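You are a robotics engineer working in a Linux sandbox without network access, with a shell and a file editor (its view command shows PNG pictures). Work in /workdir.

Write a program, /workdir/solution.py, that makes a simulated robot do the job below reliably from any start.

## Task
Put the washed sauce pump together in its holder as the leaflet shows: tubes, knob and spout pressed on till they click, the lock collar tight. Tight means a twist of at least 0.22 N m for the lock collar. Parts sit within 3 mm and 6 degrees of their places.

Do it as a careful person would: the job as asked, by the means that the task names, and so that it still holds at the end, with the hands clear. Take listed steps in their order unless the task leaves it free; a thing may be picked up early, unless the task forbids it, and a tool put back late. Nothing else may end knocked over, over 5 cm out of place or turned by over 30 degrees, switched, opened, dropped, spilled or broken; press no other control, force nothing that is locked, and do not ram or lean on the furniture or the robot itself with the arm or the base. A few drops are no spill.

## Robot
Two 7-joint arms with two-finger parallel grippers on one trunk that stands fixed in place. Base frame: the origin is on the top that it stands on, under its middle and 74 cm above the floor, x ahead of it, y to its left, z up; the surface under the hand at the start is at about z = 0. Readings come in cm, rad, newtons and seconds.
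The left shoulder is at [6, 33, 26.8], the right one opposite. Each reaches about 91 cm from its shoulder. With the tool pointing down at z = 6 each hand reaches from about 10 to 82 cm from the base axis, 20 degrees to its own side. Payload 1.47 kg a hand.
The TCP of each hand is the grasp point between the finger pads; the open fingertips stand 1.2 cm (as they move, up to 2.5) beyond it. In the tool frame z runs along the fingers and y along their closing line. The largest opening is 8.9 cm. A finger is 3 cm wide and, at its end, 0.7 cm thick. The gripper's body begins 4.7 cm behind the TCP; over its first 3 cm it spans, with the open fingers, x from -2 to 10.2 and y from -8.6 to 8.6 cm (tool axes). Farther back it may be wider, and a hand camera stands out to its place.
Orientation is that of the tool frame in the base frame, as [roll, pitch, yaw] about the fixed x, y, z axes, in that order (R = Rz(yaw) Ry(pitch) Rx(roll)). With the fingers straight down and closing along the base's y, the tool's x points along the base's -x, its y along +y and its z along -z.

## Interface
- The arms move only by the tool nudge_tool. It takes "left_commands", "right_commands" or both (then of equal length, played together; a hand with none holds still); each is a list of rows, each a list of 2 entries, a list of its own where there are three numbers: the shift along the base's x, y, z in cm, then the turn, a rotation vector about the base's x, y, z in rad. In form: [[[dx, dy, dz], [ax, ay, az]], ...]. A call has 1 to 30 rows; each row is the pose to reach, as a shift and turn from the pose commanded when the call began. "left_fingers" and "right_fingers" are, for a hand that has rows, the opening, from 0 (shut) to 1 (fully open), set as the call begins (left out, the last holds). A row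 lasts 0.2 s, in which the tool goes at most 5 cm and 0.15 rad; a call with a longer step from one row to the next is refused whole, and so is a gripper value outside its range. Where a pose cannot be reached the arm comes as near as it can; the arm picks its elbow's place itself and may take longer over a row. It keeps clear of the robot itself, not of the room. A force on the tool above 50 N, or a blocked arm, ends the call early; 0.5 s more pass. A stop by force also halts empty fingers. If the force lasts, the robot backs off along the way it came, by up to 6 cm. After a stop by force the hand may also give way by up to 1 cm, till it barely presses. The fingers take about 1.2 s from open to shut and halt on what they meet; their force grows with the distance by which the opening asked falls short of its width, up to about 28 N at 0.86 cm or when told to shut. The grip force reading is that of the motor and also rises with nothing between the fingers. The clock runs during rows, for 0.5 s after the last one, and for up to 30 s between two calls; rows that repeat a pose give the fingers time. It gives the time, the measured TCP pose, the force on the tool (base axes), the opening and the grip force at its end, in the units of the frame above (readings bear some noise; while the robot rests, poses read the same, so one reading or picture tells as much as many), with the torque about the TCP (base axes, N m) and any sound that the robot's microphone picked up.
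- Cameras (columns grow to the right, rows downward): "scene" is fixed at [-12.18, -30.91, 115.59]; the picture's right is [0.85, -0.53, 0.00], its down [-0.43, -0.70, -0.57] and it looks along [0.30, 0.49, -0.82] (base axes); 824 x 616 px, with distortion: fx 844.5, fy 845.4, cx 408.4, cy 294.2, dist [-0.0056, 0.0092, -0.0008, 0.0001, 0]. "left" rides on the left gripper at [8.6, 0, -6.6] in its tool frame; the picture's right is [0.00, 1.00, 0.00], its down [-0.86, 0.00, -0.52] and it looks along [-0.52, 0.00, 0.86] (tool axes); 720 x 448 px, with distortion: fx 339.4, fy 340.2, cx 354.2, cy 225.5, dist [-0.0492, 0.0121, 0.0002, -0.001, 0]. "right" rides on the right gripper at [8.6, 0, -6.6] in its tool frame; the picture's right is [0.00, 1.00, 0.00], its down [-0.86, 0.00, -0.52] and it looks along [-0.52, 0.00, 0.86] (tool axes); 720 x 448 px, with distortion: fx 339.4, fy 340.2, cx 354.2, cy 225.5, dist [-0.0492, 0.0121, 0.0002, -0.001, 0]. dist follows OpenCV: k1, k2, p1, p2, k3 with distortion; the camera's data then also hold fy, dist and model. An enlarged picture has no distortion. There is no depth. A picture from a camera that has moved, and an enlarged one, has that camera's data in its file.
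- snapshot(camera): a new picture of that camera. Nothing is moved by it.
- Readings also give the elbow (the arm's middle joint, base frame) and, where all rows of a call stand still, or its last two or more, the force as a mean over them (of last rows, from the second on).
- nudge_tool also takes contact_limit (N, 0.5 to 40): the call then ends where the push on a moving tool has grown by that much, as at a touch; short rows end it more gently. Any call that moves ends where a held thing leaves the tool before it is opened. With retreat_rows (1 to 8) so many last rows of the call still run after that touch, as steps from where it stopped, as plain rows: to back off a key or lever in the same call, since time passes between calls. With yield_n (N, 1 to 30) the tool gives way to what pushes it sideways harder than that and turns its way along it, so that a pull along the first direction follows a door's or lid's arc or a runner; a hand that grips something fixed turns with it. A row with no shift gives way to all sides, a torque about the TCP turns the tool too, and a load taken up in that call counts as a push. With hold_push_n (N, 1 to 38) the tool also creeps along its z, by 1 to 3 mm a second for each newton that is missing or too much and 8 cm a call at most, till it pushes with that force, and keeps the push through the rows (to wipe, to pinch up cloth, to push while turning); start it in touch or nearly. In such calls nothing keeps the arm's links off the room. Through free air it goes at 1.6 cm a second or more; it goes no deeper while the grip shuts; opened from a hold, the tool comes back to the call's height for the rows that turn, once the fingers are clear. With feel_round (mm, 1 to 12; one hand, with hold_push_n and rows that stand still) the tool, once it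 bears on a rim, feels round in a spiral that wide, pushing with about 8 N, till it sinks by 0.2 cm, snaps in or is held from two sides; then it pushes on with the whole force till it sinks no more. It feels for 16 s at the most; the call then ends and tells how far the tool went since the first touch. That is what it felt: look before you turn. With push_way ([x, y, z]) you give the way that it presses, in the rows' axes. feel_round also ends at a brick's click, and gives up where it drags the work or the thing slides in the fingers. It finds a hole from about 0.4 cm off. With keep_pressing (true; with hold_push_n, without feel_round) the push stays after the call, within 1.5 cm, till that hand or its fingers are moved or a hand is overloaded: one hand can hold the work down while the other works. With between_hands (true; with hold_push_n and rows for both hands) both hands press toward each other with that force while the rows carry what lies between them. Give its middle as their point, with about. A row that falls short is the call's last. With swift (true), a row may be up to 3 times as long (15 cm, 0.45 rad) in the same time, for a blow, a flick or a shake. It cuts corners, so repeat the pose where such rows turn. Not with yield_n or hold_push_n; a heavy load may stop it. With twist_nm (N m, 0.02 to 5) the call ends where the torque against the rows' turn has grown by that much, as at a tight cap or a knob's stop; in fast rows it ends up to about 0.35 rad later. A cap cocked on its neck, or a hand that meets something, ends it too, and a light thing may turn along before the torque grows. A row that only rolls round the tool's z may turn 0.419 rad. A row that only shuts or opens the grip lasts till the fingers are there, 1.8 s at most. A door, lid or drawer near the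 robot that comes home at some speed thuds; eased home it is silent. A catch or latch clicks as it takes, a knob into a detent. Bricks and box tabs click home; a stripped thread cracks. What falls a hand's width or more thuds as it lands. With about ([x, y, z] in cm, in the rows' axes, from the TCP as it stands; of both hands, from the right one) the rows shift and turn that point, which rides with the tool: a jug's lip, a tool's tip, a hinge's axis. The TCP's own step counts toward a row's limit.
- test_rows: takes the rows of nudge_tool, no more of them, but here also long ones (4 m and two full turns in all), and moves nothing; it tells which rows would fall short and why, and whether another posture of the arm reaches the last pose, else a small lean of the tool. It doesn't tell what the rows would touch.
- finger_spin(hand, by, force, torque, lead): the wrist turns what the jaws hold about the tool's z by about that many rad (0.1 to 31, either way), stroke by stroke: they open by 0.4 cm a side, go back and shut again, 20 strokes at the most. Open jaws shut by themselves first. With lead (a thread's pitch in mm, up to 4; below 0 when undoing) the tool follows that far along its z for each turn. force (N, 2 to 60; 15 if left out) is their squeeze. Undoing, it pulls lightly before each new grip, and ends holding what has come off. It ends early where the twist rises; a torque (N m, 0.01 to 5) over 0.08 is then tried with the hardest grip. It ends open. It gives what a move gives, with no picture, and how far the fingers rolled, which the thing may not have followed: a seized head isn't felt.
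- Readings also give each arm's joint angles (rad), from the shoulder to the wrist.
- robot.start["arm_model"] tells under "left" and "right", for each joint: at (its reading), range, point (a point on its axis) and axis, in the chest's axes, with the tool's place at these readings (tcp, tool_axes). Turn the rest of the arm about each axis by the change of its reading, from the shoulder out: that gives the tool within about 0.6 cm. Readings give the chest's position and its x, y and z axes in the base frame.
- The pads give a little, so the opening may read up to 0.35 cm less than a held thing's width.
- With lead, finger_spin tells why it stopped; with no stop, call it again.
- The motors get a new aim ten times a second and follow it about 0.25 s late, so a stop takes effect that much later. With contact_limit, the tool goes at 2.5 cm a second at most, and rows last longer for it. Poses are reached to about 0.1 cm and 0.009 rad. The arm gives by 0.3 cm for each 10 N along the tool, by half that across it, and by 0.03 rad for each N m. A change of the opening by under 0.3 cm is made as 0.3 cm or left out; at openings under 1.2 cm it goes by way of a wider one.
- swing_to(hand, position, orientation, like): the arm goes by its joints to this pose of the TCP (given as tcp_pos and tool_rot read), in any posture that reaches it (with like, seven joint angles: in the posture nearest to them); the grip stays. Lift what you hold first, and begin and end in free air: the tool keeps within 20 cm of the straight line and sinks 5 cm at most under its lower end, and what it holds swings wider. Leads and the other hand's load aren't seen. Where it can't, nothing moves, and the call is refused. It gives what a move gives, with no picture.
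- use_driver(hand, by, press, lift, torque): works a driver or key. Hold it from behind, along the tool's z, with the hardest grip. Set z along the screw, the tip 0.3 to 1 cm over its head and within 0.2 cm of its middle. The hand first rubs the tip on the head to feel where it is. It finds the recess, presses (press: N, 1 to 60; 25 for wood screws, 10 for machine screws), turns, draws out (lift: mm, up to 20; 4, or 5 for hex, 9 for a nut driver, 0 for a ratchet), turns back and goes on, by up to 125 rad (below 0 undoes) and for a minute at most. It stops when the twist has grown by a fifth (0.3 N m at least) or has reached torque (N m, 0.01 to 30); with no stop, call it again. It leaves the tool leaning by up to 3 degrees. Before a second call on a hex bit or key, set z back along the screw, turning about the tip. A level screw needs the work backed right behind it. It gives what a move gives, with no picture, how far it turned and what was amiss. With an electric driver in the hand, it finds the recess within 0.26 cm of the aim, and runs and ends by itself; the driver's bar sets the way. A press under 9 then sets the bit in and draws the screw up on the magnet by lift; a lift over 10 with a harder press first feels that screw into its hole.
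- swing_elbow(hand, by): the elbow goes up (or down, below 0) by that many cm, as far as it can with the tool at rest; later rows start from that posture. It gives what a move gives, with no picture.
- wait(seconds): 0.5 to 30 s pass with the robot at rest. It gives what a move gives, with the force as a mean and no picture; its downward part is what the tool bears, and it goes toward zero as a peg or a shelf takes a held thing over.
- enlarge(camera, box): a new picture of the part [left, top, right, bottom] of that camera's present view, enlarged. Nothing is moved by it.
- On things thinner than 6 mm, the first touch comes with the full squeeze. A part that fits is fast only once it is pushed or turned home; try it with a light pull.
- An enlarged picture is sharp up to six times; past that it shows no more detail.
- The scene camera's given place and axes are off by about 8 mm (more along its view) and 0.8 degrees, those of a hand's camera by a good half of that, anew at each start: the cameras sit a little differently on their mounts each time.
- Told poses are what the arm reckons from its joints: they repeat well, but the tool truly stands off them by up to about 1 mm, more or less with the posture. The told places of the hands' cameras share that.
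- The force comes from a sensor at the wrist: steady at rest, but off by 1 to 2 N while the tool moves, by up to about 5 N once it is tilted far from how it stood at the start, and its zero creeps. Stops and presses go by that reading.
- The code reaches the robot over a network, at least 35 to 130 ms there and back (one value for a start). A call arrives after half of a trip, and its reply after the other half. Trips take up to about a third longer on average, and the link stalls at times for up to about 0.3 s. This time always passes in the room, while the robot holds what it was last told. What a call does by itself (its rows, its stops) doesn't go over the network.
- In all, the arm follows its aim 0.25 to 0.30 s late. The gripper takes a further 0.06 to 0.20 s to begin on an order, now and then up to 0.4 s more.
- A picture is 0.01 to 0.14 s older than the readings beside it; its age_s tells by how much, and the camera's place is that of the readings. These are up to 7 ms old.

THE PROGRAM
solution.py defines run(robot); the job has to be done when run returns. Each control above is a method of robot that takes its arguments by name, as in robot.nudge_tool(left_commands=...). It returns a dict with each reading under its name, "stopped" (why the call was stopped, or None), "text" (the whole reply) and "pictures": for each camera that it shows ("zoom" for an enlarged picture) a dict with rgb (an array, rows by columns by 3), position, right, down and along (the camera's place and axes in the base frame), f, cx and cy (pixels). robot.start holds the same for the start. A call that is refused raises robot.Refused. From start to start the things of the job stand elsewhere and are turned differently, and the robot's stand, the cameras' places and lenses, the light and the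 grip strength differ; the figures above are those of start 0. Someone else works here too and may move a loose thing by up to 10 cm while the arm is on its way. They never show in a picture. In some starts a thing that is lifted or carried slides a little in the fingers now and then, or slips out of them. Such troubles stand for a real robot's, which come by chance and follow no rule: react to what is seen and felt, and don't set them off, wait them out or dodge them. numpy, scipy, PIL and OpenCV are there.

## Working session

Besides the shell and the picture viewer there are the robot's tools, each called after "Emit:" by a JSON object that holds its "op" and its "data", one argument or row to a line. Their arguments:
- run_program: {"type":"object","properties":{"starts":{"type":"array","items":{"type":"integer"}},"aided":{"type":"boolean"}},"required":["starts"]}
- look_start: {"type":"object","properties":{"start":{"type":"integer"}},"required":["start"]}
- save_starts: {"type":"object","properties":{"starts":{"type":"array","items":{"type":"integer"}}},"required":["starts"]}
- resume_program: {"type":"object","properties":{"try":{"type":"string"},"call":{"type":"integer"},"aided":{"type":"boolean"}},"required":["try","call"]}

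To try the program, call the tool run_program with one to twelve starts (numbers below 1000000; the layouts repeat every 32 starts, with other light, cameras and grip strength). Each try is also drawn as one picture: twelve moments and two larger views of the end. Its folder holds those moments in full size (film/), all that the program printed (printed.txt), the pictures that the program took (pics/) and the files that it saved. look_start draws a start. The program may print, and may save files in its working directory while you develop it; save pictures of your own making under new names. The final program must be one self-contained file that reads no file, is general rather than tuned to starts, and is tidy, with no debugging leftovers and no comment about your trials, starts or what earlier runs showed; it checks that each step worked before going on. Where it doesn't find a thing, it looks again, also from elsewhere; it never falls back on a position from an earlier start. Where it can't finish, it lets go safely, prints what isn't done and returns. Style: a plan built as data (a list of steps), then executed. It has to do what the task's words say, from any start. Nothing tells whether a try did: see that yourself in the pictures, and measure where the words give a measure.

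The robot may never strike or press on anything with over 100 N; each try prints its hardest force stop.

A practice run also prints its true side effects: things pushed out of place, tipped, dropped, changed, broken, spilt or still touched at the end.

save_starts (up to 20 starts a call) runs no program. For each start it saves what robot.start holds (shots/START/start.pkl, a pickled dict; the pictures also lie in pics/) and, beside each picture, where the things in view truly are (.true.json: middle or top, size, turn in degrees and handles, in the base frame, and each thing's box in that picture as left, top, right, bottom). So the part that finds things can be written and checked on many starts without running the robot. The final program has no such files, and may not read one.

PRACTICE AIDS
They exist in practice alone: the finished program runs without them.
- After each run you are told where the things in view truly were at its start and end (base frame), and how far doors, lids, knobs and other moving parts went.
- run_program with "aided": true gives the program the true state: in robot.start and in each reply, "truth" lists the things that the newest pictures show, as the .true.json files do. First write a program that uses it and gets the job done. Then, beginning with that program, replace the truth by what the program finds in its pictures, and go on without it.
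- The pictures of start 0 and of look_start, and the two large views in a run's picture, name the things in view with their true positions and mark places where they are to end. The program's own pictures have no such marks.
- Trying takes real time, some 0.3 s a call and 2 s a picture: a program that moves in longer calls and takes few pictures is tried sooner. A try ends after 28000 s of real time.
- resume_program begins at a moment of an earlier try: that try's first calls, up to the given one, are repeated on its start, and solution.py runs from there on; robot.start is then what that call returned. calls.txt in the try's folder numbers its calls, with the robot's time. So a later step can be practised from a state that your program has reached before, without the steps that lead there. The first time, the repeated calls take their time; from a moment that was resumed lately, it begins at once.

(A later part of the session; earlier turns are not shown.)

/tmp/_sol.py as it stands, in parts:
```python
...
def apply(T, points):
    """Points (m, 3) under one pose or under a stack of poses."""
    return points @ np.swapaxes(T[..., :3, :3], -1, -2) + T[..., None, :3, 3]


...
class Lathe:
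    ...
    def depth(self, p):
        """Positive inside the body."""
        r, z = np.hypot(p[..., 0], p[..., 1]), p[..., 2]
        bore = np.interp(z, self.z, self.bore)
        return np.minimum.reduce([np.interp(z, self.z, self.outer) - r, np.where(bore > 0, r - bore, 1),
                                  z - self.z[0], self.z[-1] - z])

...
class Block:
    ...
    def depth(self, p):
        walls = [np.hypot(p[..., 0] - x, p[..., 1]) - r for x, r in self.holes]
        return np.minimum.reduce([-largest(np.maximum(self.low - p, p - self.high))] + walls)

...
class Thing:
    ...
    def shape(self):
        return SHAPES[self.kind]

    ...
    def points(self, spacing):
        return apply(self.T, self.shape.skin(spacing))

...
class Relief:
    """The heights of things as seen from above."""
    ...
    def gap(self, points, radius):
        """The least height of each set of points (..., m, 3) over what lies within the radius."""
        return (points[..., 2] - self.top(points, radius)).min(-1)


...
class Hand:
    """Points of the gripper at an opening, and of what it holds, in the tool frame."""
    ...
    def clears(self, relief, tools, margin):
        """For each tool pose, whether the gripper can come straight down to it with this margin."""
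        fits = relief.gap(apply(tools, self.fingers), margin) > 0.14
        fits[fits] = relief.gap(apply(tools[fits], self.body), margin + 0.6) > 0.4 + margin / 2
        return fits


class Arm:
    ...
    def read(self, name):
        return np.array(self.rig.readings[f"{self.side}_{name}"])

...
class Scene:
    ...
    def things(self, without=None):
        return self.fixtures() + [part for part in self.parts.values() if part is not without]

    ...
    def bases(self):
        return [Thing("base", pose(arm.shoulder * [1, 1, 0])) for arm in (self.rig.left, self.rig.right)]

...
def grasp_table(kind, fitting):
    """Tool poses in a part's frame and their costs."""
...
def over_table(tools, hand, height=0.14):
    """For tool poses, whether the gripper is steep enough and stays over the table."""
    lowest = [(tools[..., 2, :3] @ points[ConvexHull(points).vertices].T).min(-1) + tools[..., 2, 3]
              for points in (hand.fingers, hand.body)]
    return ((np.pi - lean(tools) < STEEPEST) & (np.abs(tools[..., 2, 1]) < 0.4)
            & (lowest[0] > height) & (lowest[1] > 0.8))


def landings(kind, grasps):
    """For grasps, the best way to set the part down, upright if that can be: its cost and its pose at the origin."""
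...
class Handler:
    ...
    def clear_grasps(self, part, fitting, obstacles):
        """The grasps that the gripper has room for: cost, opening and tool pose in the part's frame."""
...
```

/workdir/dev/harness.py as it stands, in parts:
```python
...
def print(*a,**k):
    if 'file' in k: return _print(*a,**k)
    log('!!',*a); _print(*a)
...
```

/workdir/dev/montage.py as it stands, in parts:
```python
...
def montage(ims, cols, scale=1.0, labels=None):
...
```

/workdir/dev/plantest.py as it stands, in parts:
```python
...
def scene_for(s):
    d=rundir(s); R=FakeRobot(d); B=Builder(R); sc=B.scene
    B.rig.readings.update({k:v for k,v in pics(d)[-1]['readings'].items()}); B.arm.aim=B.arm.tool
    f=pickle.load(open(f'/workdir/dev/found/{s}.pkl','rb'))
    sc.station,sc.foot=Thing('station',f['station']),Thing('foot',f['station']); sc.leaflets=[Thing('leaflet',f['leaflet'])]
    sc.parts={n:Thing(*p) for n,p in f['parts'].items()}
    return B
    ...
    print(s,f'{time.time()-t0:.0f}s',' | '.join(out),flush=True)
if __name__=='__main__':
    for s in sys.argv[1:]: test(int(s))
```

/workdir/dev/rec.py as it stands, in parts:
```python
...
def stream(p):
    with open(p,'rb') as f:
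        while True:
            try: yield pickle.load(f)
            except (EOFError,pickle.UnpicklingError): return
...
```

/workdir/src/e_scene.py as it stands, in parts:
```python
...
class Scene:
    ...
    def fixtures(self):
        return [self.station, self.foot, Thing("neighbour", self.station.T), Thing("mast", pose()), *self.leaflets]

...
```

View /workdir/runs/018_start161/film.png

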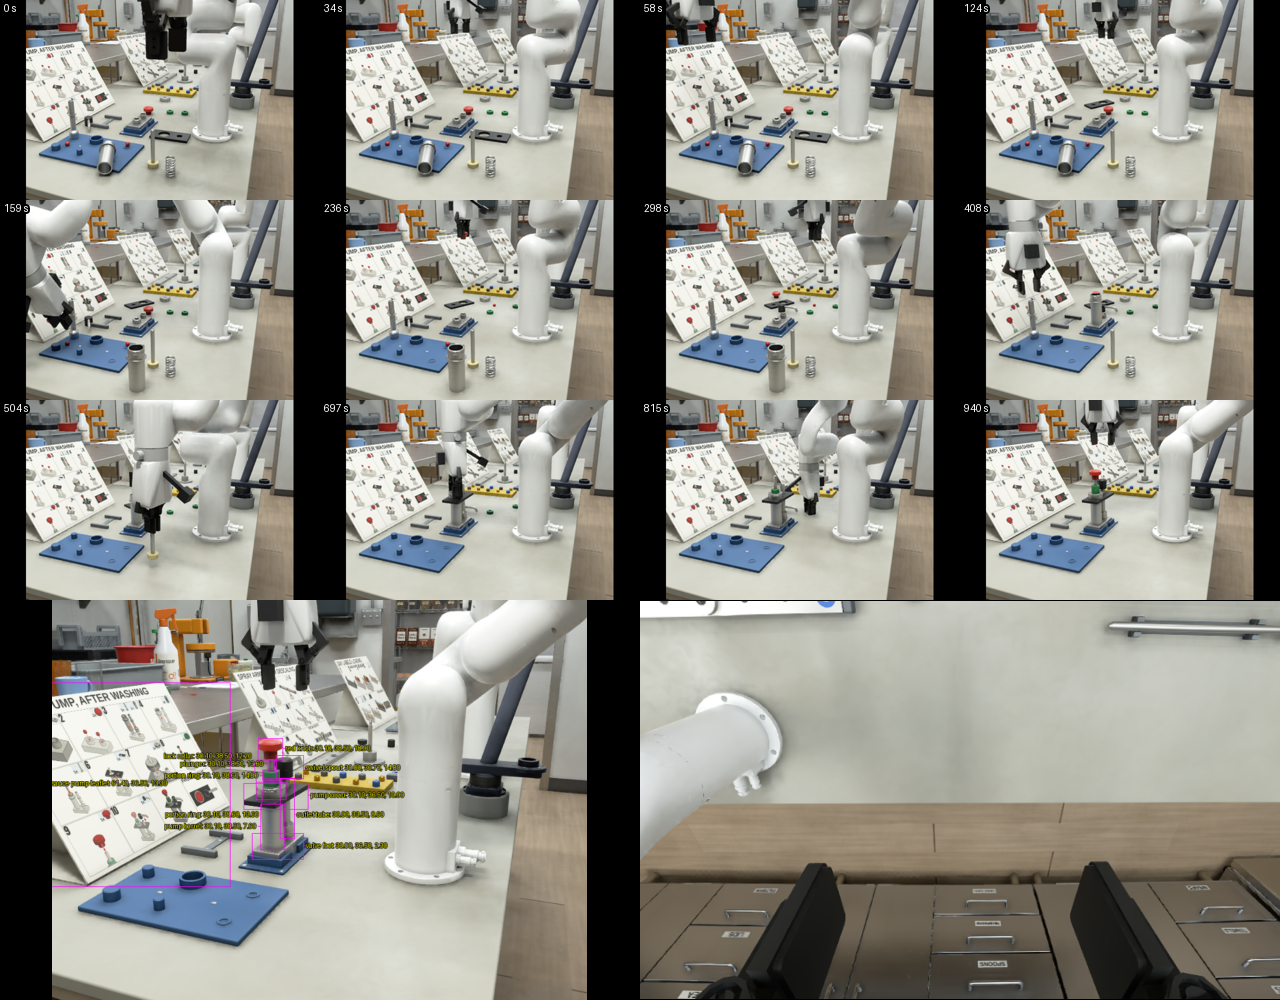

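```bash
cd /workdir; sed -n 277,363p runs/018_start161/log.txt | cut -c1-200
```

```text
== press_on barrel call 257 cpu 60
258 t361 nul 2  p 30.11 33.51 14.52 r -3.14 0.0 -1.574 F 0.5 0.4 -0.4 M -0.06 0.08 0.0 w 2.52  
259 t363 nul 1 fingers=0.63 p 30.11 33.52 14.5 r -3.14 0.0 -1.572 F 0.3 0.4 -0.4 M -0.06 0.05 0.01 w 5.6  
261 t367 nul 16  p 16.19 67.71 16.56 r 3.138 0.026 -0.003 F 0.1 0.5 -0.6 M -0.08 0.04 0.01 w 5.6  
  APPROACH barrel True open 5.6 tilt 2
263 enlarge camera=left box=[227, 119, 489, 281]
  fit barrel q 0.43 moved [-0.11 -0.03 -0.03] [-0.3 -1.3  0. ] at [15.84 67.67  4.55] lean 0.6 err [-0.06  0.07 -0.45] tilt 0
  fit barrel q 0.70 moved [ 0.07 -0.    0.  ] [-0. -0. -0.] at [15.91 67.67  4.95] lean 0.0 err [ 0.01  0.07 -0.05] tilt 0
  shown barrel 0.64 sight 0.62 views 1
264 t370 nul 2 limit=4 p 15.93 67.69 12.89 r 3.14 -0.002 0.003 F 0.3 0.8 -0.4 M -0.11 0.07 0.01 w 5.6  
265 t372 nul 7 limit=4 p 15.93 67.68 10.39 r 3.14 -0.002 0.002 F -0.2 0.8 -0.4 M -0.12 -0.02 0.01 w 5.6  
266 t373 nul 1 fingers=0.29 p 15.91 67.69 10.47 r 3.138 0.0 0.002 F -0.2 0.5 -0.5 M -0.13 -0.02 0.01 w 3.6  
268 enlarge camera=left box=[157, 149, 563, 402]
  fit barrel q 0.67 moved [ 0.03 -0.16 -0.01] [-0.1 -0.2  0. ] at [15.92 67.72  4.96] lean 0.5 err [ 0.02  0.02 -0.04] tilt 0
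269 t375 nul 1  p 15.89 67.62 12.97 r 3.14 0.0 0.002 F 0.2 0.6 -1.9 M -0.09 0.05 0.01 w 3.6  
271 t379 nul 15  p 30.05 40.1 17.61 r -3.138 0.002 -1.571 F 0.4 0.8 -1.9 M -0.13 0.07 0.01 w 3.6  
273 enlarge camera=left box=[123, 99, 607, 401]
  fit barrel q 0.72 moved [ 0.    0.06 -0.04] [ 0.7 -0.  -0.1] at [30.   40.32 12.03] lean 0.5 err [-0.1   0.12 -0.07] tilt 0
  fit foot q 0.67 moved [-0.   -0.03  0.  ] [-0.  -0.   0.2] at [29.94 36.59  2.25] lean 0.0 err [-0.06  0.09 -0.05] tilt 0
274 t381 nul 1  p 30.06 38.61 17.41 r 3.14 -0.009 -1.569 F 0.0 0.5 -1.7 M -0.08 0.03 0.01 w 3.6  
275 t382 nul 1  p 30.08 38.59 16.5 r 3.14 -0.01 -1.569 F 0.3 0.6 -1.7 M -0.1 0.05 0.0 w 3.6  
276 t382 nul 1  p 30.1 38.63 15.75 r 3.14 -0.01 -1.569 F 0.0 0.7 -1.6 M -0.11 0.01 0.02 w 3.6  
277 t383 nul 1  p 30.09 38.62 15.06 r 3.14 -0.01 -1.569 F 0.0 0.7 -1.4 M -0.11 0.01 0.01 w 3.6  
  LINEUP barrel (0, 0) held [29.91 38.59  4.54] aim [30.   38.61  4.54]
278 t385 nul 10 limit=3 p 30.15 38.64 14.36 r 3.14 -0.009 -1.569 F 0.0 0.6 -1.7 M -0.09 0.02 0.01 w 3.6 row 5: touch 
279 t386 nul 3  p 30.14 38.63 14.26 r 3.14 -0.009 -1.569 F 0.2 0.7 -1.7 M -0.12 0.05 0.01 w 3.6  
280 t387 nul 3  p 30.14 38.63 14.22 r 3.14 -0.01 -1.569 F 0.1 0.7 -0.8 M -0.13 0.09 0.01 w 3.6  
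281 t388 nul 3  p 30.14 38.63 14.14 r 3.14 -0.01 -1.569 F 0.0 0.6 0.8 M -0.11 0.1 0.01 w 3.6  
282 t390 nul 3  p 30.18 38.62 14.06 r 3.138 -0.01 -1.569 F -0.5 0.5 2.8 M -0.14 0.2 0.0 w 3.6  
  LOWER barrel True height 0.94
283 t391 nul 3  p 30.19 38.64 14.0 r 3.136 -0.01 -1.569 F -1.4 0.3 5.4 M -0.17 0.27 0.01 w 3.6  
284 t392 nul 3  p 30.2 38.62 13.95 r 3.138 -0.01 -1.569 F -1.6 0.4 8.1 M -0.16 0.35 0.01 w 3.6  
285 t393 nul 3  p 30.16 38.59 13.64 r 3.14 -0.009 -1.569 F -0.7 0.7 6.2 M -0.08 0.17 0.02 w 3.6  
286 t394 nul 3  p 30.18 38.6 13.59 r 3.138 -0.009 -1.569 F -1.9 0.4 10.5 M -0.11 0.31 0.0 w 3.6  
287 t395 nul 3  p 30.17 38.59 13.56 r 3.141 -0.007 -1.569 F -1.5 0.7 12.3 M -0.08 0.3 0.01 w 3.6  
288 t396 nul 3  p 30.2 38.69 13.51 r -3.14 -0.009 -1.569 F -1.6 0.0 15.6 M -0.13 0.33 -0.01 w 3.6  
289 t398 nul 3  p 30.22 38.66 13.47 r -3.14 -0.007 -1.569 F -2.0 0.9 17.9 M -0.08 0.36 0.01 w 3.6  
290 t399 nul 3  p 30.28 38.65 13.4 r 3.141 -0.007 -1.569 F -3.3 0.8 21.6 M -0.12 0.44 0.0 w 3.6  
291 t400 nul 3  p 30.04 38.65 13.04 r 3.141 -0.009 -1.569 F -1.7 -0.7 1.7 M -0.1 0.13 0.01 w 3.6 row 3: the force on the tool passed its limit at 50 N (the readings ar {'heard': 'snap'}
292 t401 nul 1  p 30.03 38.65 13.04 r -3.14 -0.009 -1.569 F 0.8 0.7 -2.3 M -0.08 0.09 0.01 w 3.6  
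293 t402 nul 1 fingers=0.54 p 30.09 38.66 13.05 r -3.138 -0.009 -1.569 F -0.1 0.5 -0.4 M -0.09 0.0 0.01 w 4.85  
294 t402 nul 1  p 30.0 38.64 16.49 r -3.136 -0.007 -1.569 F 0.4 1.1 -0.2 M -0.17 0.07 0.01 w 4.85  
296 enlarge camera=left box=[205, 133, 519, 328]
  fit barrel q 0.77 moved [ 0.06  0.06 -0.01] [-0.8  0.3 -0.1] at [29.94 38.68  7.54] lean 0.9 err [-0.06  0.08 -0.06] tilt 1
== press_on tube call 296 cpu 61
297 t405 nul 1 fingers=0.4 p 30.01 38.64 16.47 r -3.138 -0.008 -1.569 F 0.5 1.0 -0.4 M -0.16 0.09 0.0 w 3.52  
299 t408 nul 11  p 44.44 52.56 17.74 r -3.14 -0.003 -0.524 F 0.1 0.8 -0.3 M -0.12 0.02 -0.01 w 3.52  
  APPROACH tube True open 3.6 tilt 0
301 enlarge camera=left box=[220, 124, 497, 296]
  fit tube q 0.68 moved [-0.06  0.03  0.02] [ 0.5  1.  -0. ] at [44.42 52.55  6.82] lean 0.8 err [-0.08  0.05  0.02] tilt 0
  fit tube q 0.60 moved [-0.05  0.03  0.  ] [ 0.  0. -0.] at [44.37 52.57  6.8 ] lean 0.0 err [-0.13  0.07  0.  ] tilt 0
  shown tube 0.61 sight 0.63 views 1
302 t411 nul 2 limit=4 p 44.48 52.5 13.77 r -3.138 0.017 -0.525 F 0.1 0.8 -0.1 M -0.12 0.03 0.01 w 3.52  
303 t413 nul 7 limit=4 p 44.5 52.5 11.32 r -3.136 0.017 -0.525 F 0.0 0.8 -0.4 M -0.13 0.01 0.01 w 3.52  
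304 t415 nul 1 fingers=0.07 p 44.51 52.5 11.32 r -3.136 0.017 -0.525 F 0.1 0.8 -0.4 M -0.12 0.01 0.01 w 1.6  
306 enlarge camera=left box=[126, 155, 595, 447]
  fit tube q 0.61 moved [-0.05 -0.17  0.  ] [-0.1 -0.  -0. ] at [44.41 52.61  6.8 ] lean 0.7 err [-0.09  0.11  0.  ] tilt 0
307 t417 nul 1  p 44.45 52.49 13.74 r -3.138 0.017 -0.525 F 0.1 1.1 -1.0 M -0.16 0.01 0.01 w 1.6  
309 t421 nul 18  p 27.13 33.56 17.55 r -3.131 0.007 -1.569 F -0.1 1.0 -1.2 M -0.16 -0.01 0.01 w 1.6  
311 enlarge camera=left box=[94, 122, 616, 447]
  fit tube q 0.62 moved [-0.01 -0.01  0.02] [-0.2 -0.2  0.1] at [27.08 33.69 13.08] lean 0.5 err [-0.12  0.19 -0.02] tilt 1
  fit foot q 0.65 moved [-0.02 -0.04 -0.  ] [-0.   0.  -0.2] at [29.92 36.55  2.25] lean 0.0 err [-0.08  0.05 -0.05] tilt 0
312 t423 nul 1  p 30.16 33.54 17.35 r -3.136 0.007 -1.569 F 0.2 0.7 -1.3 M -0.11 0.05 0.01 w 1.6  
313 t424 nul 1  p 30.13 33.51 16.47 r -3.136 0.007 -1.569 F 0.0 1.0 -1.2 M -0.16 0.01 0.01 w 1.6  
314 t425 nul 1  p 30.09 33.62 15.68 r -3.136 0.007 -1.569 F 0.3 0.8 -1.0 M -0.13 0.05 0.01 w 1.6  
315 t425 nul 1  p 30.02 33.58 14.97 r -3.136 0.007 -1.569 F 0.2 0.4 -1.0 M -0.06 0.04 0.01 w 1.6  
  LINEUP tube (0, 0) held [29.91 33.57  4.49] aim [29.84 33.53  4.49]
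316 t427 nul 10 limit=3 p 30.05 33.57 14.43 r -3.136 0.007 -1.569 F 0.1 0.9 -1.3 M -0.13 0.03 0.0 w 1.6 row 4: touch 
317 t428 nul 3  p 30.05 33.58 14.29 r -3.136 0.007 -1.569 F 0.2 0.9 -0.9 M -0.14 0.04 0.01 w 1.6  
318 t429 nul 3  p 30.04 33.55 14.18 r -3.136 0.007 -1.569 F 0.3 0.7 -1.0 M -0.11 0.05 0.01 w 1.6  
319 t430 nul 3  p 30.04 33.56 14.04 r -3.136 0.007 -1.569 F 0.1 0.8 -0.9 M -0.13 0.02 0.01 w 1.6  
  LOWER tube True height 0.96
320 t431 nul 3  p 30.07 33.58 13.81 r -3.136 0.007 -1.569 F 0.1 0.6 -1.1 M -0.1 0.03 0.01 w 1.6  
321 t433 nul 3  p 30.07 33.57 13.65 r -3.136 0.007 -1.569 F 0.1 0.6 -1.1 M -0.1 0.03 0.02 w 1.6  
322 t434 nul 3  p 30.08 33.59 13.48 r -3.136 0.007 -1.569 F -0.2 0.6 -1.0 M -0.09 -0.01 0.01 w 1.6  
323 t435 nul 3  p 30.06 33.56 13.22 r -3.136 0.007 -1.569 F 0.4 0.7 -1.1 M -0.11 0.07 0.01 w 1.6  
324 t436 nul 3  p 30.08 33.59 13.2 r -3.138 0.007 -1.569 F -0.7 0.4 2.1 M -0.08 0.1 0.01 w 1.6  
325 t437 nul 3  p 30.11 33.64 13.21 r -3.136 0.005 -1.569 F -1.3 -0.3 6.2 M -0.19 0.14 0.01 w 1.6  
326 t438 nul 3  p 30.15 33.6 13.21 r -3.138 0.007 -1.569 F -2.6 0.6 10.3 M -0.13 0.23 0.0 w 1.6  
327 t440 nul 3  p 30.15 33.61 13.2 r -3.136 0.005 -1.569 F -2.8 0.1 13.8 M -0.12 0.27 0.0 w 1.6  
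328 t441 nul 3  p 30.16 33.6 13.19 r -3.135 0.007 -1.569 F -3.1 0.6 17.5 M -0.13 0.32 0.01 w 1.6  
329 t442 nul 3  p 30.1 33.56 13.06 r -3.133 0.005 -1.569 F -5.2 -4.0 20.3 M -0.14 0.32 -0.02 w 1.6  {'heard': 'snap'}
330 t443 nul 1  p 30.08 33.54 13.07 r -3.137 0.007 -1.569 F -0.5 -1.0 0.1 M -0.09 0.03 -0.01 w 1.6  
331 t444 nul 1 fingers=0.31 p 30.08 33.54 13.06 r -3.137 0.007 -1.569 F 0.1 0.7 -0.3 M -0.09 0.02 0.01 w 2.8  
332 t445 nul 2  p 30.12 33.61 18.64 r -3.133 0.007 -1.569 F 0.3 0.7 -0.4 M -0.11 0.06 0.01 w 2.8  
334 enlarge camera=left box=[214, 126, 511, 310]
  fit tube q 0.57 moved [0.06 0.06 0.08] [ 0.5  0.  -0.1] at [30.01 33.59  8.68] lean 0.5 err [-0.09  0.09  0.08] tilt 0
```

```bash
cd /workdir; sed -n 455,586p runs/018_start161/log.txt | cut -c1-190
```

```text
420 enlarge camera=left box=[91, 103, 644, 447]
  fit cover q 0.87 moved [ 0.    0.02 -0.02] [ 0.1 -0.  -0. ] at [29.99 41.73 21.91] lean 0.5 err [-0.11  0.13 -0.09] tilt 0
  fit tube q 0.54 moved [-0.02 -0.04 -0.  ] [-0.  0. -0.] at [29.94 33.49  8.6 ] lean 0.0 err [-0.16 -0.01 -0.  ] tilt 0
  fit barrel q 0.66 moved [0.01 0.02 0.  ] [-0.   0.1  0. ] at [29.99 38.77  7.55] lean 0.3 err [-0.11  0.17 -0.05] tilt 1
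421 t557 nul 2  p 30.06 34.41 23.75 r 3.14 -0.002 -1.569 F -0.2 1.0 -0.9 M -0.15 -0.01 0.01 w 5.6  
422 t558 nul 1  p 30.1 34.46 22.89 r -3.142 -0.004 -1.569 F 0.1 1.1 -0.4 M -0.16 0.03 0.01 w 5.6  
423 t559 nul 1  p 30.11 34.44 22.04 r -3.142 -0.004 -1.569 F 0.1 0.6 -0.7 M -0.09 0.03 0.01 w 5.6  
424 t560 nul 1  p 30.1 34.55 21.4 r -3.142 -0.004 -1.569 F 0.3 0.7 -0.5 M -0.1 0.06 0.01 w 5.6  
  LINEUP cover (0, 0) held [29.94 36.57 19.  ] aim [29.93 36.46 19.  ]
425 t564 nul 30 limit=3 p 30.21 34.73 16.96 r -3.142 -0.004 -1.569 F -0.1 0.8 0.0 M -0.12 0.04 0.01 w 5.6 row 20: touch 
426 t565 nul 3  p 30.19 34.72 16.96 r -3.142 -0.004 -1.569 F -0.2 0.9 2.7 M -0.16 0.03 0.01 w 5.6  
427 t566 nul 3  p 30.21 34.72 16.96 r 3.142 -0.005 -1.569 F -1.2 0.9 4.9 M -0.2 0.05 -0.01 w 5.6  
428 t568 nul 3  p 30.19 34.74 16.95 r -3.138 -0.009 -1.569 F 0.5 -0.2 6.1 M -0.29 0.04 0.02 w 5.6  
429 t569 nul 3  p 30.21 34.73 16.95 r -3.138 -0.009 -1.569 F -0.8 1.4 8.7 M -0.29 0.07 -0.01 w 5.6  
430 t570 nul 3  p 30.23 34.76 16.94 r -3.138 -0.012 -1.569 F -2.0 -0.5 12.7 M -0.44 0.12 -0.03 w 5.6  
  LOWER cover False height 4.03
431 t572 nul 5  p 29.97 39.6 23.97 r 3.138 0.002 -1.578 F 0.2 0.7 -0.3 M -0.1 0.04 0.0 w 5.6  
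433 enlarge camera=left box=[90, 103, 643, 447]
  fit cover q 0.87 moved [-0.    0.01 -0.  ] [ 0. -0.  0.] at [29.92 41.7  21.95] lean 0.4 err [-0.08  0.2  -0.05] tilt 0
  fit tube q 0.54 moved [-0.   -0.01 -0.  ] [-0.  0. -0.] at [29.93 33.48  8.6 ] lean 0.0 err [-0.17 -0.02 -0.  ] tilt 0
  fit barrel q 0.66 moved [ 0.   -0.02  0.  ] [-0.1  0.   0. ] at [29.99 38.75  7.55] lean 0.4 err [-0.11  0.15 -0.05] tilt 1
434 t574 nul 2  p 30.01 34.43 23.76 r 3.138 0.0 -1.576 F 0.1 0.9 -0.7 M -0.15 0.04 0.0 w 5.6  
435 t575 nul 1  p 30.02 34.43 22.91 r 3.138 0.0 -1.576 F -0.2 0.7 -0.2 M -0.1 -0.02 0.01 w 5.6  
436 t575 nul 1  p 30.06 34.41 22.07 r 3.14 0.0 -1.576 F 0.3 0.9 -0.3 M -0.14 0.07 0.01 w 5.6  
437 t576 nul 1  p 30.03 34.49 21.46 r 3.14 0.0 -1.576 F 0.1 0.9 -0.6 M -0.13 0.02 0.01 w 5.6  
  LINEUP cover (0, 0) held [29.88 36.53 19.07] aim [30.03 36.48 19.07]
438 t581 nul 30 limit=3 p 30.22 34.66 16.88 r 3.138 0.0 -1.576 F 0.0 0.1 0.2 M -0.15 0.04 0.01 w 5.6 row 21: touch 
439 t582 nul 3  p 30.21 34.68 16.87 r 3.14 -0.003 -1.576 F 0.0 -2.2 1.8 M -0.24 0.01 0.01 w 5.6  
440 t583 nul 3  p 30.23 34.65 16.85 r 3.138 -0.003 -1.576 F -1.8 -0.5 4.2 M -0.23 0.07 -0.02 w 5.6  
441 t584 nul 3  p 30.13 34.61 16.49 r 3.138 0.0 -1.576 F 0.1 -0.1 -0.9 M -0.16 0.06 0.0 w 5.6  
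442 t586 nul 17 limit=3 p 30.17 34.6 16.13 r 3.138 0.0 -1.576 F -0.7 0.6 -1.0 M -0.11 0.05 0.0 w 5.6 row 4: touch 
443 t587 nul 3  p 30.17 34.6 16.13 r 3.138 0.0 -1.576 F -0.9 0.8 -1.0 M -0.12 0.04 -0.01 w 5.6  
444 t588 nul 3  p 30.15 34.63 15.99 r 3.14 -0.004 -1.576 F 0.3 -2.0 0.5 M -0.17 0.05 0.01 w 5.6  
445 t589 nul 3  p 30.15 34.61 15.91 r 3.14 0.0 -1.576 F 0.3 0.0 -0.2 M -0.1 0.05 0.02 w 5.6  
446 t590 nul 3  p 30.16 34.62 15.77 r 3.14 0.0 -1.576 F 0.3 0.5 -0.4 M -0.1 0.06 0.02 w 5.6  
447 t592 nul 14 limit=3 p 30.17 34.61 14.81 r -3.136 -0.003 -1.569 F -1.3 0.9 -0.3 M -0.03 0.13 -0.01 w 5.6 row 6: touch 
448 t593 nul 3  p 30.16 34.61 14.77 r -3.136 -0.003 -1.569 F -1.5 0.7 2.0 M -0.01 0.16 0.0 w 5.6  
449 t594 nul 3  p 30.16 34.58 14.76 r -3.136 0.0 -1.569 F -2.1 3.0 2.8 M 0.04 0.16 -0.02 w 5.6  
450 t596 nul 3  p 30.08 34.59 14.49 r -3.134 -0.005 -1.569 F 0.6 0.8 -0.1 M -0.1 0.1 0.01 w 5.6  
451 t598 nul 9 limit=3 p 30.1 34.47 12.87 r 3.136 0.0 -1.576 F -0.2 0.7 0.2 M -0.06 0.04 0.01 w 5.6 row 9: touch 
  LOWER cover True height -0.02
452 t599 nul 1 fingers=0.76 p 30.1 34.46 12.87 r 3.136 0.0 -1.576 F 0.1 0.5 -0.3 M -0.07 0.03 0.01 w 6.85  
453 t600 nul 3  p 30.06 34.44 22.59 r 3.138 0.0 -1.578 F 0.1 0.7 -0.4 M -0.09 0.03 0.0 w 6.85  
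455 enlarge camera=left box=[193, 102, 526, 309]
  fit cover q 0.84 moved [0.06 0.02 0.02] [-0.1  0.1 -0.3] at [29.98 36.57 10.92] lean 0.2 err [-0.12  0.07  0.02] tilt 0
== screw_on collar call 455 cpu 66
457 t608 nul 28  p 32.58 3.93 9.29 r -3.14 -0.005 1.574 F -0.2 0.7 -0.4 M -0.09 -0.02 0.0 w 6.85  
  APPROACH collar True open 6.7 tilt 0
459 enlarge camera=left box=[252, 147, 469, 282]
  fit collar q 0.81 moved [0.12 0.04 0.03] [0.3 0.  0.7] at [32.79  4.03  0.88] lean 0.3 err [-0.01  0.03 -0.02] tilt 0
  fit collar q 0.80 moved [-0.   -0.02  0.  ] [-0.   0.  -0.3] at [32.79  4.    0.85] lean 0.0 err [-0.01  0.   -0.05] tilt 0
  shown collar 0.72 sight 0.58 views 1
460 t612 nul 2 limit=4 p 32.74 4.02 5.32 r -3.14 -0.004 1.583 F 0.7 0.7 -0.4 M -0.12 0.12 0.0 w 6.85  
461 t614 nul 7 limit=4 p 32.73 3.99 2.85 r -3.14 -0.004 1.583 F 0.5 1.0 0.0 M -0.16 0.09 0.01 w 6.85  
462 t615 nul 1 fingers=0.42 p 32.74 4.0 2.85 r -3.14 -0.004 1.583 F 0.5 1.0 -0.1 M -0.15 0.1 0.01 w 4.6  
464 enlarge camera=left box=[209, 207, 511, 395]
  fit collar q 0.78 moved [ 0.16 -0.05  0.01] [ 0.   0.  -0.1] at [32.79  4.01  0.87] lean 0.1 err [ 0.09  0.01 -0.03] tilt 0
465 t617 nul 1  p 32.7 4.02 5.36 r -3.14 -0.004 1.583 F 0.0 0.5 -1.2 M -0.08 0.03 0.0 w 4.6  
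466 test left left hand would fall short: row 15, 16 (row 15: joint 2, 7 at its end (1 is at the shoulder); short by 1.3 cm and 0.0 rad; another posture of the arm reaches the last pose)
468 t620 nul 10  p 32.74 4.01 30.42 r -3.14 -0.004 1.583 F 0.6 0.5 -0.6 M -0.08 0.1 0.01 w 4.6  
469 t625 swl 0  p 34.25 39.43 30.38 r -3.142 0.002 -1.572 F 0.6 1.0 -0.6 M -0.15 0.11 0.01 w 4.6  
471 t627 nul 5  p 30.08 38.52 24.41 r -3.14 -0.005 -1.573 F 0.5 0.7 -0.8 M -0.11 0.09 0.0 w 4.6  
473 enlarge camera=left box=[182, 168, 548, 395]
  fit collar q 0.66 moved [-0.   -0.03  0.02] [-0.5 -0.   0. ] at [30.04 38.69 22.43] lean 0.6 err [-0.06  0.09  0.03] tilt 0
  fit plunger q 0.63 moved [0.07 0.1  0.  ] [-0.6  0.1 -0. ] at [30.   38.65 13.6 ] lean 0.6 err [-0.1   0.05  0.  ] tilt 0
  fit barrel q 0.53 moved [ 0.03 -0.17  0.  ] [-0.  0. -0.] at [30.02 38.57  7.55] lean 0.4 err [-0.08  0.07 -0.05] tilt 0
474 t629 nul 1  p 30.16 38.66 24.23 r 3.14 0.004 -1.573 F -0.1 0.8 -0.7 M -0.13 0.0 0.0 w 4.6  
475 t630 nul 1  p 30.15 38.66 23.36 r 3.14 0.004 -1.573 F 0.4 0.6 -0.9 M -0.09 0.07 0.01 w 4.6  
476 t630 nul 1  p 30.15 38.64 22.48 r 3.14 0.004 -1.573 F 0.1 0.8 -0.6 M -0.13 0.03 0.01 w 4.6  
477 t631 nul 1  p 30.16 38.64 21.84 r 3.14 0.004 -1.573 F 0.2 0.9 -0.7 M -0.14 0.05 0.01 w 4.6  
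  LINEUP collar (0, 0) held [30.   38.68 19.02] aim [30.03 38.71 19.02]
478 t638 nul 30 limit=3 p 30.17 38.6 15.18 r 3.14 0.002 -1.573 F -0.3 0.4 -0.3 M -0.13 0.07 0.0 w 4.6 row 29: touch 
479 t639 nul 3  p 30.18 38.6 15.18 r 3.14 0.004 -1.573 F -0.2 0.5 0.1 M -0.12 0.04 0.01 w 4.6  
480 t640 nul 3  p 30.16 38.56 15.01 r 3.14 0.004 -1.573 F 0.2 0.5 -0.6 M -0.09 0.06 0.01 w 4.6  
481 t641 nul 3  p 30.16 38.58 14.9 r 3.14 0.004 -1.573 F 0.2 0.5 -0.8 M -0.08 0.06 0.0 w 4.6  
  LOWER collar True height 0.68
482 t642 nul 3  p 30.15 38.48 14.76 r 3.138 0.004 -1.573 F -1.0 1.8 -0.5 M -0.09 0.09 0.02 w 4.6  
483 t643 nul 3  p 30.15 38.48 14.76 r 3.138 0.004 -1.573 F -1.2 0.6 2.5 M -0.1 0.13 0.02 w 4.6  
484 t646 nul 10 nm=0.2 p 30.12 38.48 14.72 r -3.142 0.007 -2.475 F -0.2 1.2 2.9 M -0.1 0.06 0.04 w 4.6  
485 t647 nul 1 fingers=0.62 p 30.13 38.47 14.62 r -3.142 0.007 -2.475 F 0.4 1.0 -0.1 M -0.15 0.08 0.01 w 5.53  
486 t650 nul 14  p 30.06 38.61 14.4 r 3.14 0.007 -0.672 F 0.1 1.0 -0.1 M -0.15 0.03 0.0 w 5.53  
487 t652 nul 1 fingers=0.42 p 30.07 38.61 14.42 r -3.142 0.007 -0.672 F 0.2 1.1 0.4 M -0.15 0.03 0.02 w 4.67  
488 t656 nul 20 nm=0.2 p 30.14 38.6 14.34 r -3.136 0.003 -2.47 F 0.9 0.5 3.1 M -0.12 0.11 0.04 w 4.67  
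489 t657 nul 1 fingers=0.62 p 30.04 38.52 14.23 r 3.138 0.007 -2.47 F 0.0 0.7 0.0 M -0.1 0.02 0.0 w 5.53  
490 t660 nul 14  p 30.1 38.57 14.32 r -3.14 0.005 -0.672 F 0.3 1.0 0.2 M -0.14 0.06 0.01 w 5.53  
491 t662 nul 1 fingers=0.42 p 30.09 38.56 14.33 r 3.141 0.005 -0.67 F -0.7 0.0 0.4 M -0.16 0.05 0.02 w 4.55  
492 t666 nul 20 nm=0.2 p 30.12 38.55 14.27 r -3.136 0.005 -2.473 F -0.9 0.3 2.2 M -0.21 0.06 0.04 w 4.55  
493 t667 nul 1 fingers=0.62 p 30.07 38.64 14.28 r -3.136 0.005 -2.473 F 0.2 1.1 -0.3 M -0.17 0.05 0.01 w 5.47  
494 t671 nul 14  p 30.09 38.61 14.33 r -3.14 0.007 -0.67 F 0.3 0.5 0.0 M -0.08 0.05 0.01 w 5.47  
495 t672 nul 1 fingers=0.42 p 30.09 38.6 14.34 r 3.141 0.007 -0.669 F -0.5 -0.2 0.5 M -0.11 0.09 0.02 w 4.67  
496 t676 nul 20 nm=0.2 p 30.09 38.55 14.27 r -3.136 0.005 -2.47 F 0.5 1.2 -0.1 M -0.1 0.06 0.04 w 4.67  
497 t678 nul 1 fingers=0.62 p 30.09 38.55 14.26 r -3.137 0.005 -2.472 F 0.5 0.6 -0.1 M -0.09 0.08 0.01 w 5.53  
498 t681 nul 14  p 30.1 38.56 14.38 r 3.141 0.004 -0.669 F 0.3 0.6 -0.3 M -0.09 0.05 0.01 w 5.53  
499 t682 nul 1 fingers=0.42 p 30.09 38.55 14.38 r 3.141 0.004 -0.669 F -0.4 -0.1 -0.1 M -0.09 0.1 0.02 w 4.6  
500 t687 nul 20 nm=0.2 p 30.12 38.56 14.31 r -3.138 0.002 -2.473 F -1.4 1.1 2.6 M -0.09 0.12 0.03 w 4.6  
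501 t688 nul 1 fingers=0.62 p 30.12 38.57 14.18 r -3.138 0.002 -2.473 F 0.1 0.8 -0.2 M -0.11 0.03 0.0 w 5.55  
502 t691 nul 14  p 30.12 38.6 14.38 r -3.14 0.003 -0.67 F 0.3 0.7 -0.4 M -0.11 0.05 0.0 w 5.55  
503 t692 nul 1 fingers=0.42 p 30.03 38.55 14.4 r -3.14 0.001 -0.669 F 0.8 0.9 0.1 M -0.11 0.05 0.02 w 4.67  
504 t697 nul 20 nm=0.2 p 30.09 38.57 14.36 r -3.138 0.004 -2.466 F 2.4 1.8 2.0 M -0.17 0.04 0.01 w 4.67  
505 t698 nul 1 fingers=0.62 p 30.08 38.56 14.24 r -3.138 0.004 -2.466 F 0.4 0.7 0.0 M -0.1 0.07 0.0 w 5.53  
506 t701 nul 14  p 30.1 38.57 14.4 r -3.141 0.005 -0.668 F 0.1 0.7 -0.1 M -0.11 0.04 0.0 w 5.53  
507 t703 nul 1 fingers=0.42 p 30.1 38.56 14.43 r -3.141 0.005 -0.668 F -0.2 0.1 0.6 M -0.13 0.05 0.03 w 4.65  
508 t707 nul 20 nm=0.2 p 30.13 38.57 14.37 r -3.138 0.004 -2.466 F -0.8 -0.1 3.1 M -0.11 0.08 0.04 w 4.65  
509 t708 nul 1 fingers=0.62 p 30.09 38.59 14.22 r -3.138 0.004 -2.466 F 0.3 0.5 -0.3 M -0.07 0.04 0.01 w 5.47  
510 t712 nul 14  p 30.09 38.56 14.34 r -3.141 0.005 -0.668 F 0.0 1.0 0.0 M -0.14 0.01 0.0 w 5.47  
511 t713 nul 1 fingers=0.42 p 30.09 38.56 14.35 r -3.141 0.005 -0.668 F 0.0 0.9 0.4 M -0.15 0.0 0.02 w 4.65  
512 t718 nul 20 nm=0.2 p 30.1 38.57 14.29 r -3.138 0.005 -2.466 F 0.2 0.3 -0.2 M -0.08 0.05 0.0 w 4.65  
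513 t719 nul 1 fingers=0.62 p 30.1 38.57 14.29 r -3.138 0.005 -2.466 F 0.2 0.6 -0.3 M -0.08 0.04 0.01 w 5.47  
514 t722 nul 14  p 30.09 38.57 14.32 r 3.141 0.005 -0.67 F 0.2 0.9 -0.3 M -0.14 0.03 0.01 w 5.47  
515 t723 nul 1 fingers=0.42 p 30.09 38.57 14.33 r 3.141 0.005 -0.67 F -0.2 0.7 0.1 M -0.16 0.04 0.03 w 4.67  
516 t728 nul 20 nm=0.2 p 30.11 38.59 14.26 r -3.136 0.004 -2.473 F 0.0 0.5 -0.1 M -0.11 0.01 0.02 w 4.67  
517 t729 nul 1 fingers=0.62 p 30.03 38.56 14.24 r -3.136 0.004 -2.473 F 0.1 0.8 0.2 M -0.12 0.03 0.0 w 5.53  
518 t732 nul 14  p 30.1 38.61 14.41 r -3.14 0.005 -0.669 F 0.3 0.8 -0.2 M -0.12 0.05 0.01 w 5.53  
519 t734 nul 1 fingers=0.42 p 30.11 38.58 14.29 r -3.14 0.005 -0.669 F 0.0 0.5 -0.1 M -0.13 0.07 0.02 w 4.55  
520 t738 nul 20 nm=0.2 p 30.12 38.57 14.23 r -3.138 0.005 -2.466 F 0.5 0.3 -0.1 M -0.07 0.06 0.0 w 4.55  
521 t740 nul 1 fingers=0.62 p 30.12 38.57 14.23 r -3.138 0.005 -2.466 F 0.3 0.7 -0.2 M -0.09 0.06 0.0 w 5.53  
522 t743 nul 14  p 30.08 38.56 14.32 r 3.14 0.005 -0.668 F 0.3 0.8 -0.3 M -0.13 0.06 0.01 w 5.53  
523 t744 nul 1 fingers=0.42 p 30.07 38.56 14.32 r 3.14 0.005 -0.668 F 0.2 0.9 0.0 M -0.14 0.05 0.03 w 4.67  
524 t749 nul 20 nm=0.2 p 30.12 38.6 14.28 r -3.14 0.004 -2.463 F 0.3 0.4 -0.1 M -0.09 0.06 0.15 w 4.67  
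525 t750 nul 1 fingers=0.62 p 30.08 38.58 14.28 r -3.14 0.004 -2.471 F 0.4 0.6 -0.1 M -0.1 0.06 0.01 w 5.53  
526 t753 nul 14  p 30.1 38.56 14.34 r 3.141 0.005 -0.67 F 0.5 0.4 0.0 M -0.07 0.08 0.01 w 5.53  
527 t754 nul 1 fingers=0.42 p 30.11 38.56 14.35 r 3.141 0.005 -0.67 F 0.5 0.2 0.3 M -0.08 0.1 0.03 w 4.55  
528 t756 nul 20 nm=0.2 p 30.12 38.52 14.35 r 3.14 0.007 -0.735 F -0.1 1.1 -0.1 M -0.16 -0.01 -0.18 w 4.53 row 3: the torque grew by the amount asked 
529 t757 nul 3  p 30.12 38.52 14.35 r 3.14 0.007 -0.732 F -0.2 1.1 -0.3 M -0.16 -0.01 0.01 w 4.53  
530 t758 nul 3  p 30.12 38.52 14.35 r 3.14 0.007 -0.743 F 0.2 1.2 -0.4 M -0.17 0.01 0.23 w 4.53  
531 t759 nul 3  p 30.14 38.52 14.36 r 3.138 0.009 -0.749 F 1.1 1.1 -0.4 M -0.24 0.03 0.37 w 4.53  
532 t760 nul 3  p 30.15 38.51 14.36 r 3.137 0.009 -0.761 F 1.9 0.6 -0.1 M -0.19 0.1 0.54 w 4.53  
533 t761 nul 1 fingers=0.62 p 30.11 38.51 14.32 r 3.141 0.007 -0.775 F 0.0 1.0 -0.1 M -0.15 0.01 0.01 w 5.47  
534 t762 nul 3  p 30.05 38.51 22.68 r -3.14 0.005 -0.775 F 0.4 0.7 -0.7 M -0.1 0.07 0.01 w 5.47  
536 enlarge camera=left box=[260, 137, 459, 261]
  fit collar q 0.78 moved [ 0.11  0.07 -0.12] [ 0.   0.1 -0.3] at [30.04 38.62 12.13] lean 0.1 err [-0.06  0.02 -0.07] tilt 1
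== slide_on ring 1 call 536 cpu 68
```

```bash
cd /workdir; cat > dev/topdown.py <<'EOF'
exec(open('/workdir/dev/plantest.py').read().split("if __name__")[0])
COL={'ball':(0,0,255),'barrel':(160,160,160),'tube':(200,200,120),'spring':(255,120,255),'plunger':(0,220,255),'cover':(30,30,30),'collar':(255,255,255),'ring':(0,200,0),'knob':(0,0,200),'spout':(90,40,0),'station':(200,120,60),'foot':(220,220,220),'leaflet':(150,190,190),'mast':(90,60,40),'neighbour':(0,160,160),'base':(240,240,240)}
def topdown(sc,label='',extra=(),k=5,x0=-8,x1=66):
    y1=sc.station.T[1,3]+42; y0=y1-86
    im=np.full((int((x1-x0)*k),int((y1-y0)*k),3),110,np.uint8)
    P=[(t.points(0.14 if k>8 else 0.3),COL.get(t.kind,(255,0,255))) for t in [*sc.things(),*sc.bases(),*extra]]
    pts=np.concatenate([p for p,_ in P]); col=np.concatenate([np.tile(c,(len(p),1)) for p,c in P]); o=np.argsort(pts[:,2])
    pts,col=pts[o],col[o]; r=((x1-pts[:,0])*k).astype(int); c=((y1-pts[:,1])*k).astype(int); ok=(r>=0)&(c>=0)&(r<im.shape[0]-1)&(c<im.shape[1]-1)
    for dr,dc in((1,1),(1,0),(0,1),(0,0)): im[r[ok]+dr,c[ok]+dc]=col[ok]
    cv2.putText(im,str(label),(4,18),0,0.6,(0,255,255),2); return im
if __name__=='__main__':
    cv2.imwrite('/tmp/td.png',montage([topdown(scene_for(int(s)).scene,s) for s in sys.argv[1:]],4))
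EOF
python dev/topdown.py 130 131 133 136 138 140 142 143 146 154 156 158; python - <<'EOF'
import sys; sys.path.insert(0,'/workdir/dev')
from rec import *
R=list(stream('/workdir/runs/018_start161/replies.pkl'))
print(R[291][1]['text'])
EOF
```

```text
t: 400.0
left_tcp_pos: [30.04, 38.65, 13.04]
left_tool_rot: [3.141, -0.009, -1.569]
left_force: [-1.7, -0.7, 1.7]
left_mean force: [-0.82, 0.18, 19.63]
left_wrist_torque: [-0.1, 0.13, 0.01]
left_grip_width: 3.6
left_grip_force: 25.9
left_joint angles: [-0.14, -0.693, -0.108, 2.925, -0.077, 0.909, -1.745]
left_elbow: [-8.6, 31.5, 52.68]
right_tcp_pos: [11.98, -66.0, 38.03]
right_tool_rot: [-3.14, 0.0, 0.0]
right_force: [0.1, -0.1, -0.5]
right_mean force: [0.09, -0.05, -0.36]
right_wrist_torque: [0.0, 0.02, 0.01]
right_grip_width: 8.88
right_grip_force: 0.1
right_joint angles: [-1.293, -0.463, -0.072, 2.044, -0.031, 1.562, -1.356]
right_elbow: [3.29, -25.0, 55.4]
left joints allow a turn about the tool's z of: [2.094, -5.76]
chest position: [0.0, 0.02, 26.81]
chest axes: [[1.0, 0.0, 0.0], [0.0, 1.0, 0.0], [0.0, 0.0, 1.0]]
heard: snap
stops so far: 1, the hardest at 50 N
stopped in row 3 (left hand): the force on the tool passed its limit at 50 N (the readings are from after the stop); the commanded pose is now the measured one
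```

View /tmp/td.png

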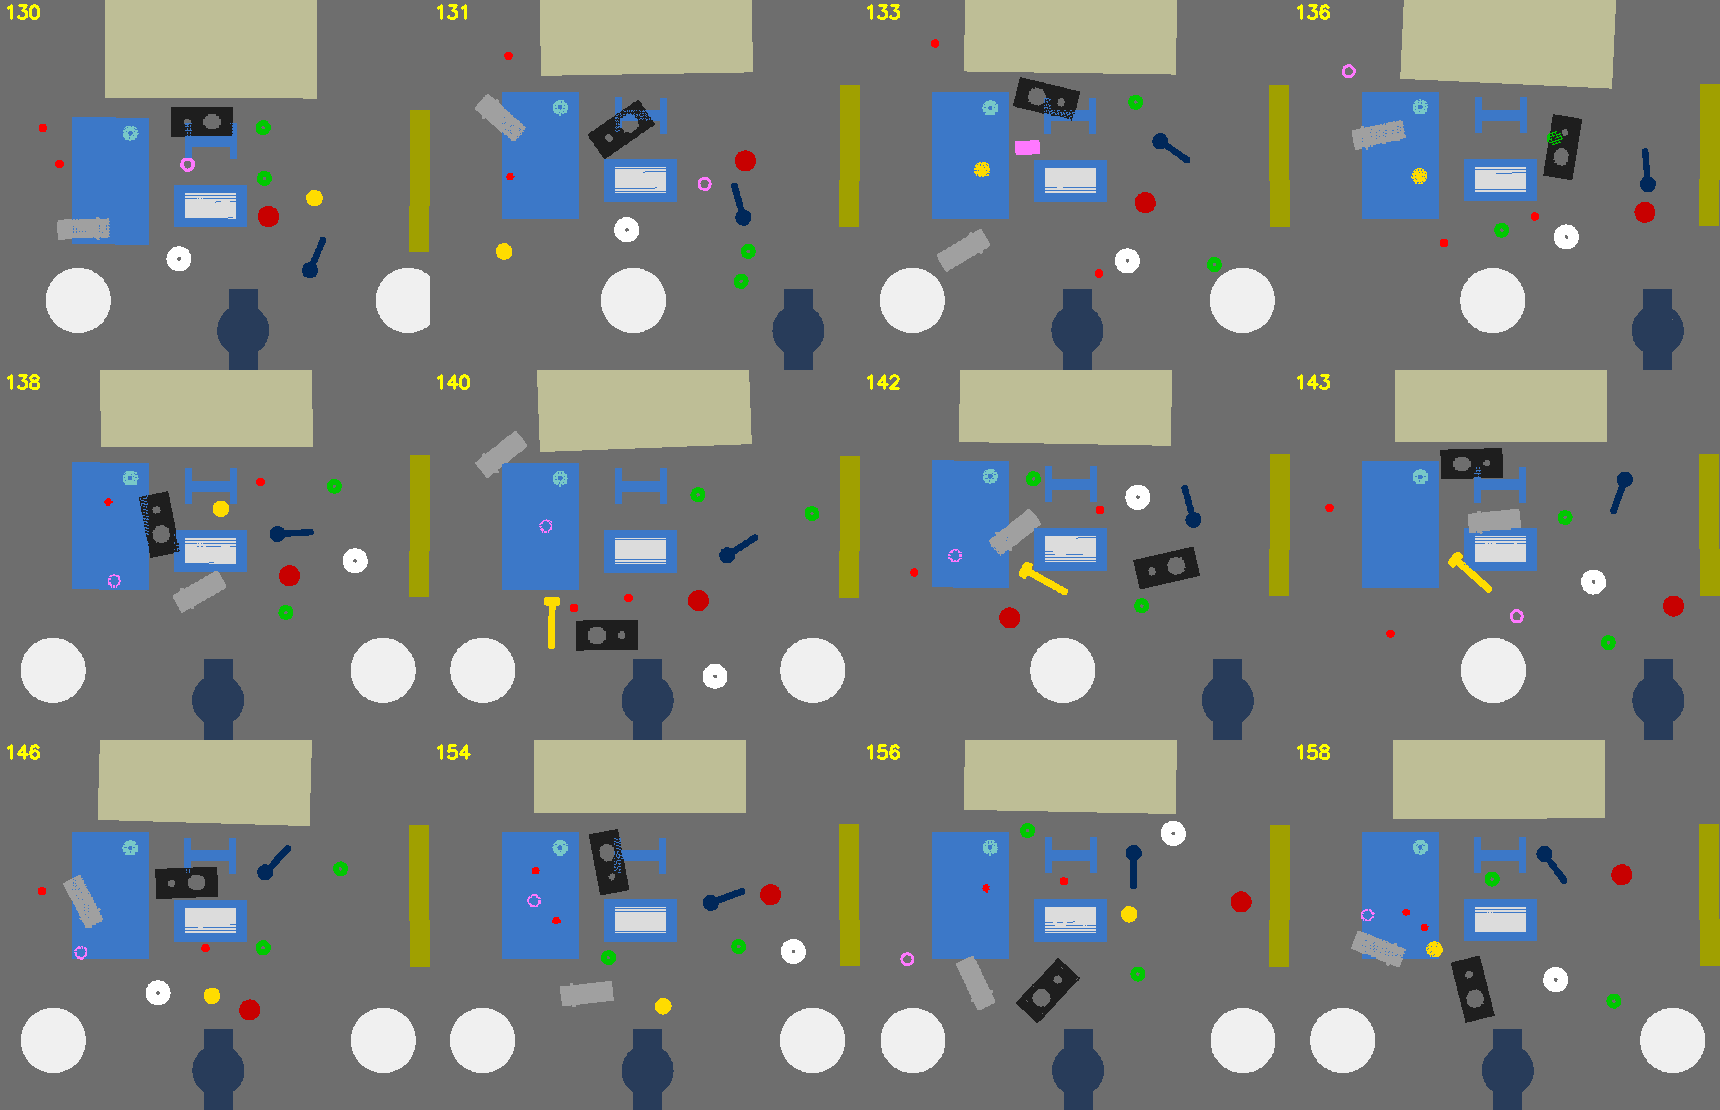

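```bash
cd /workdir; cat > /tmp/d1.py <<'EOF'
exec(open('/workdir/dev/topdown.py').read().split("if __name__")[0])
for s in (130,136,143,146,154,133):
    B=scene_for(s); sc,H=B.scene,B.handler; part=sc.parts['cover']
    grasps,costs=grasp_table('cover',False); tools=part.T@grasps; shut=Hand(5.6); obs=sc.things(without=part); others=Relief(obs)
    print(s,'pos',part.T[:3,3],'x',part.T[:3,0],'y',part.T[:3,1],'n',len(tools))
    keep=np.flatnonzero(over_table(tools,shut)); print('  over table',len(keep),end='')
    f=others.gap(apply(tools[keep],shut.fingers),0.1)>0.14; print(' fingers',f.sum(),end='')
    keep=keep[shut.clears(others,tools[keep],0.1)]; print(' body',len(keep),end='')
    keep=keep[part.shape.depth(apply(grasps[keep],shut.fingers)).max(1,initial=0)<0.07]; print(' own',len(keep),end='')
    if len(keep): keep=keep[landings('cover',grasps[keep])[0]<np.inf]; print(' landing',len(keep),end='')
    o=H.clear_grasps(part,False,obs); print(' clear',len(o),'reach',len(list(H.grasps(part,False))))
EOF
python /tmp/d1.py
```

```text
Traceback (most recent call last):
  File "/tmp/d1.py", line 1, in <module>
    exec(open('/workdir/dev/topdown.py').read().split("if __name__")[0])
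    ~~~~^^^^^^^^^^^^^^^^^^^^^^^^^^^^^^^^^^^^^^^^^^^^^^^^^^^^^^^^^^^^^^^^
  File "<string>", line 1
    exec(open('/workdir/dev/plantest.py').read().split("
                                                       ^
SyntaxError: unterminated string literal (detected at line 1)
```

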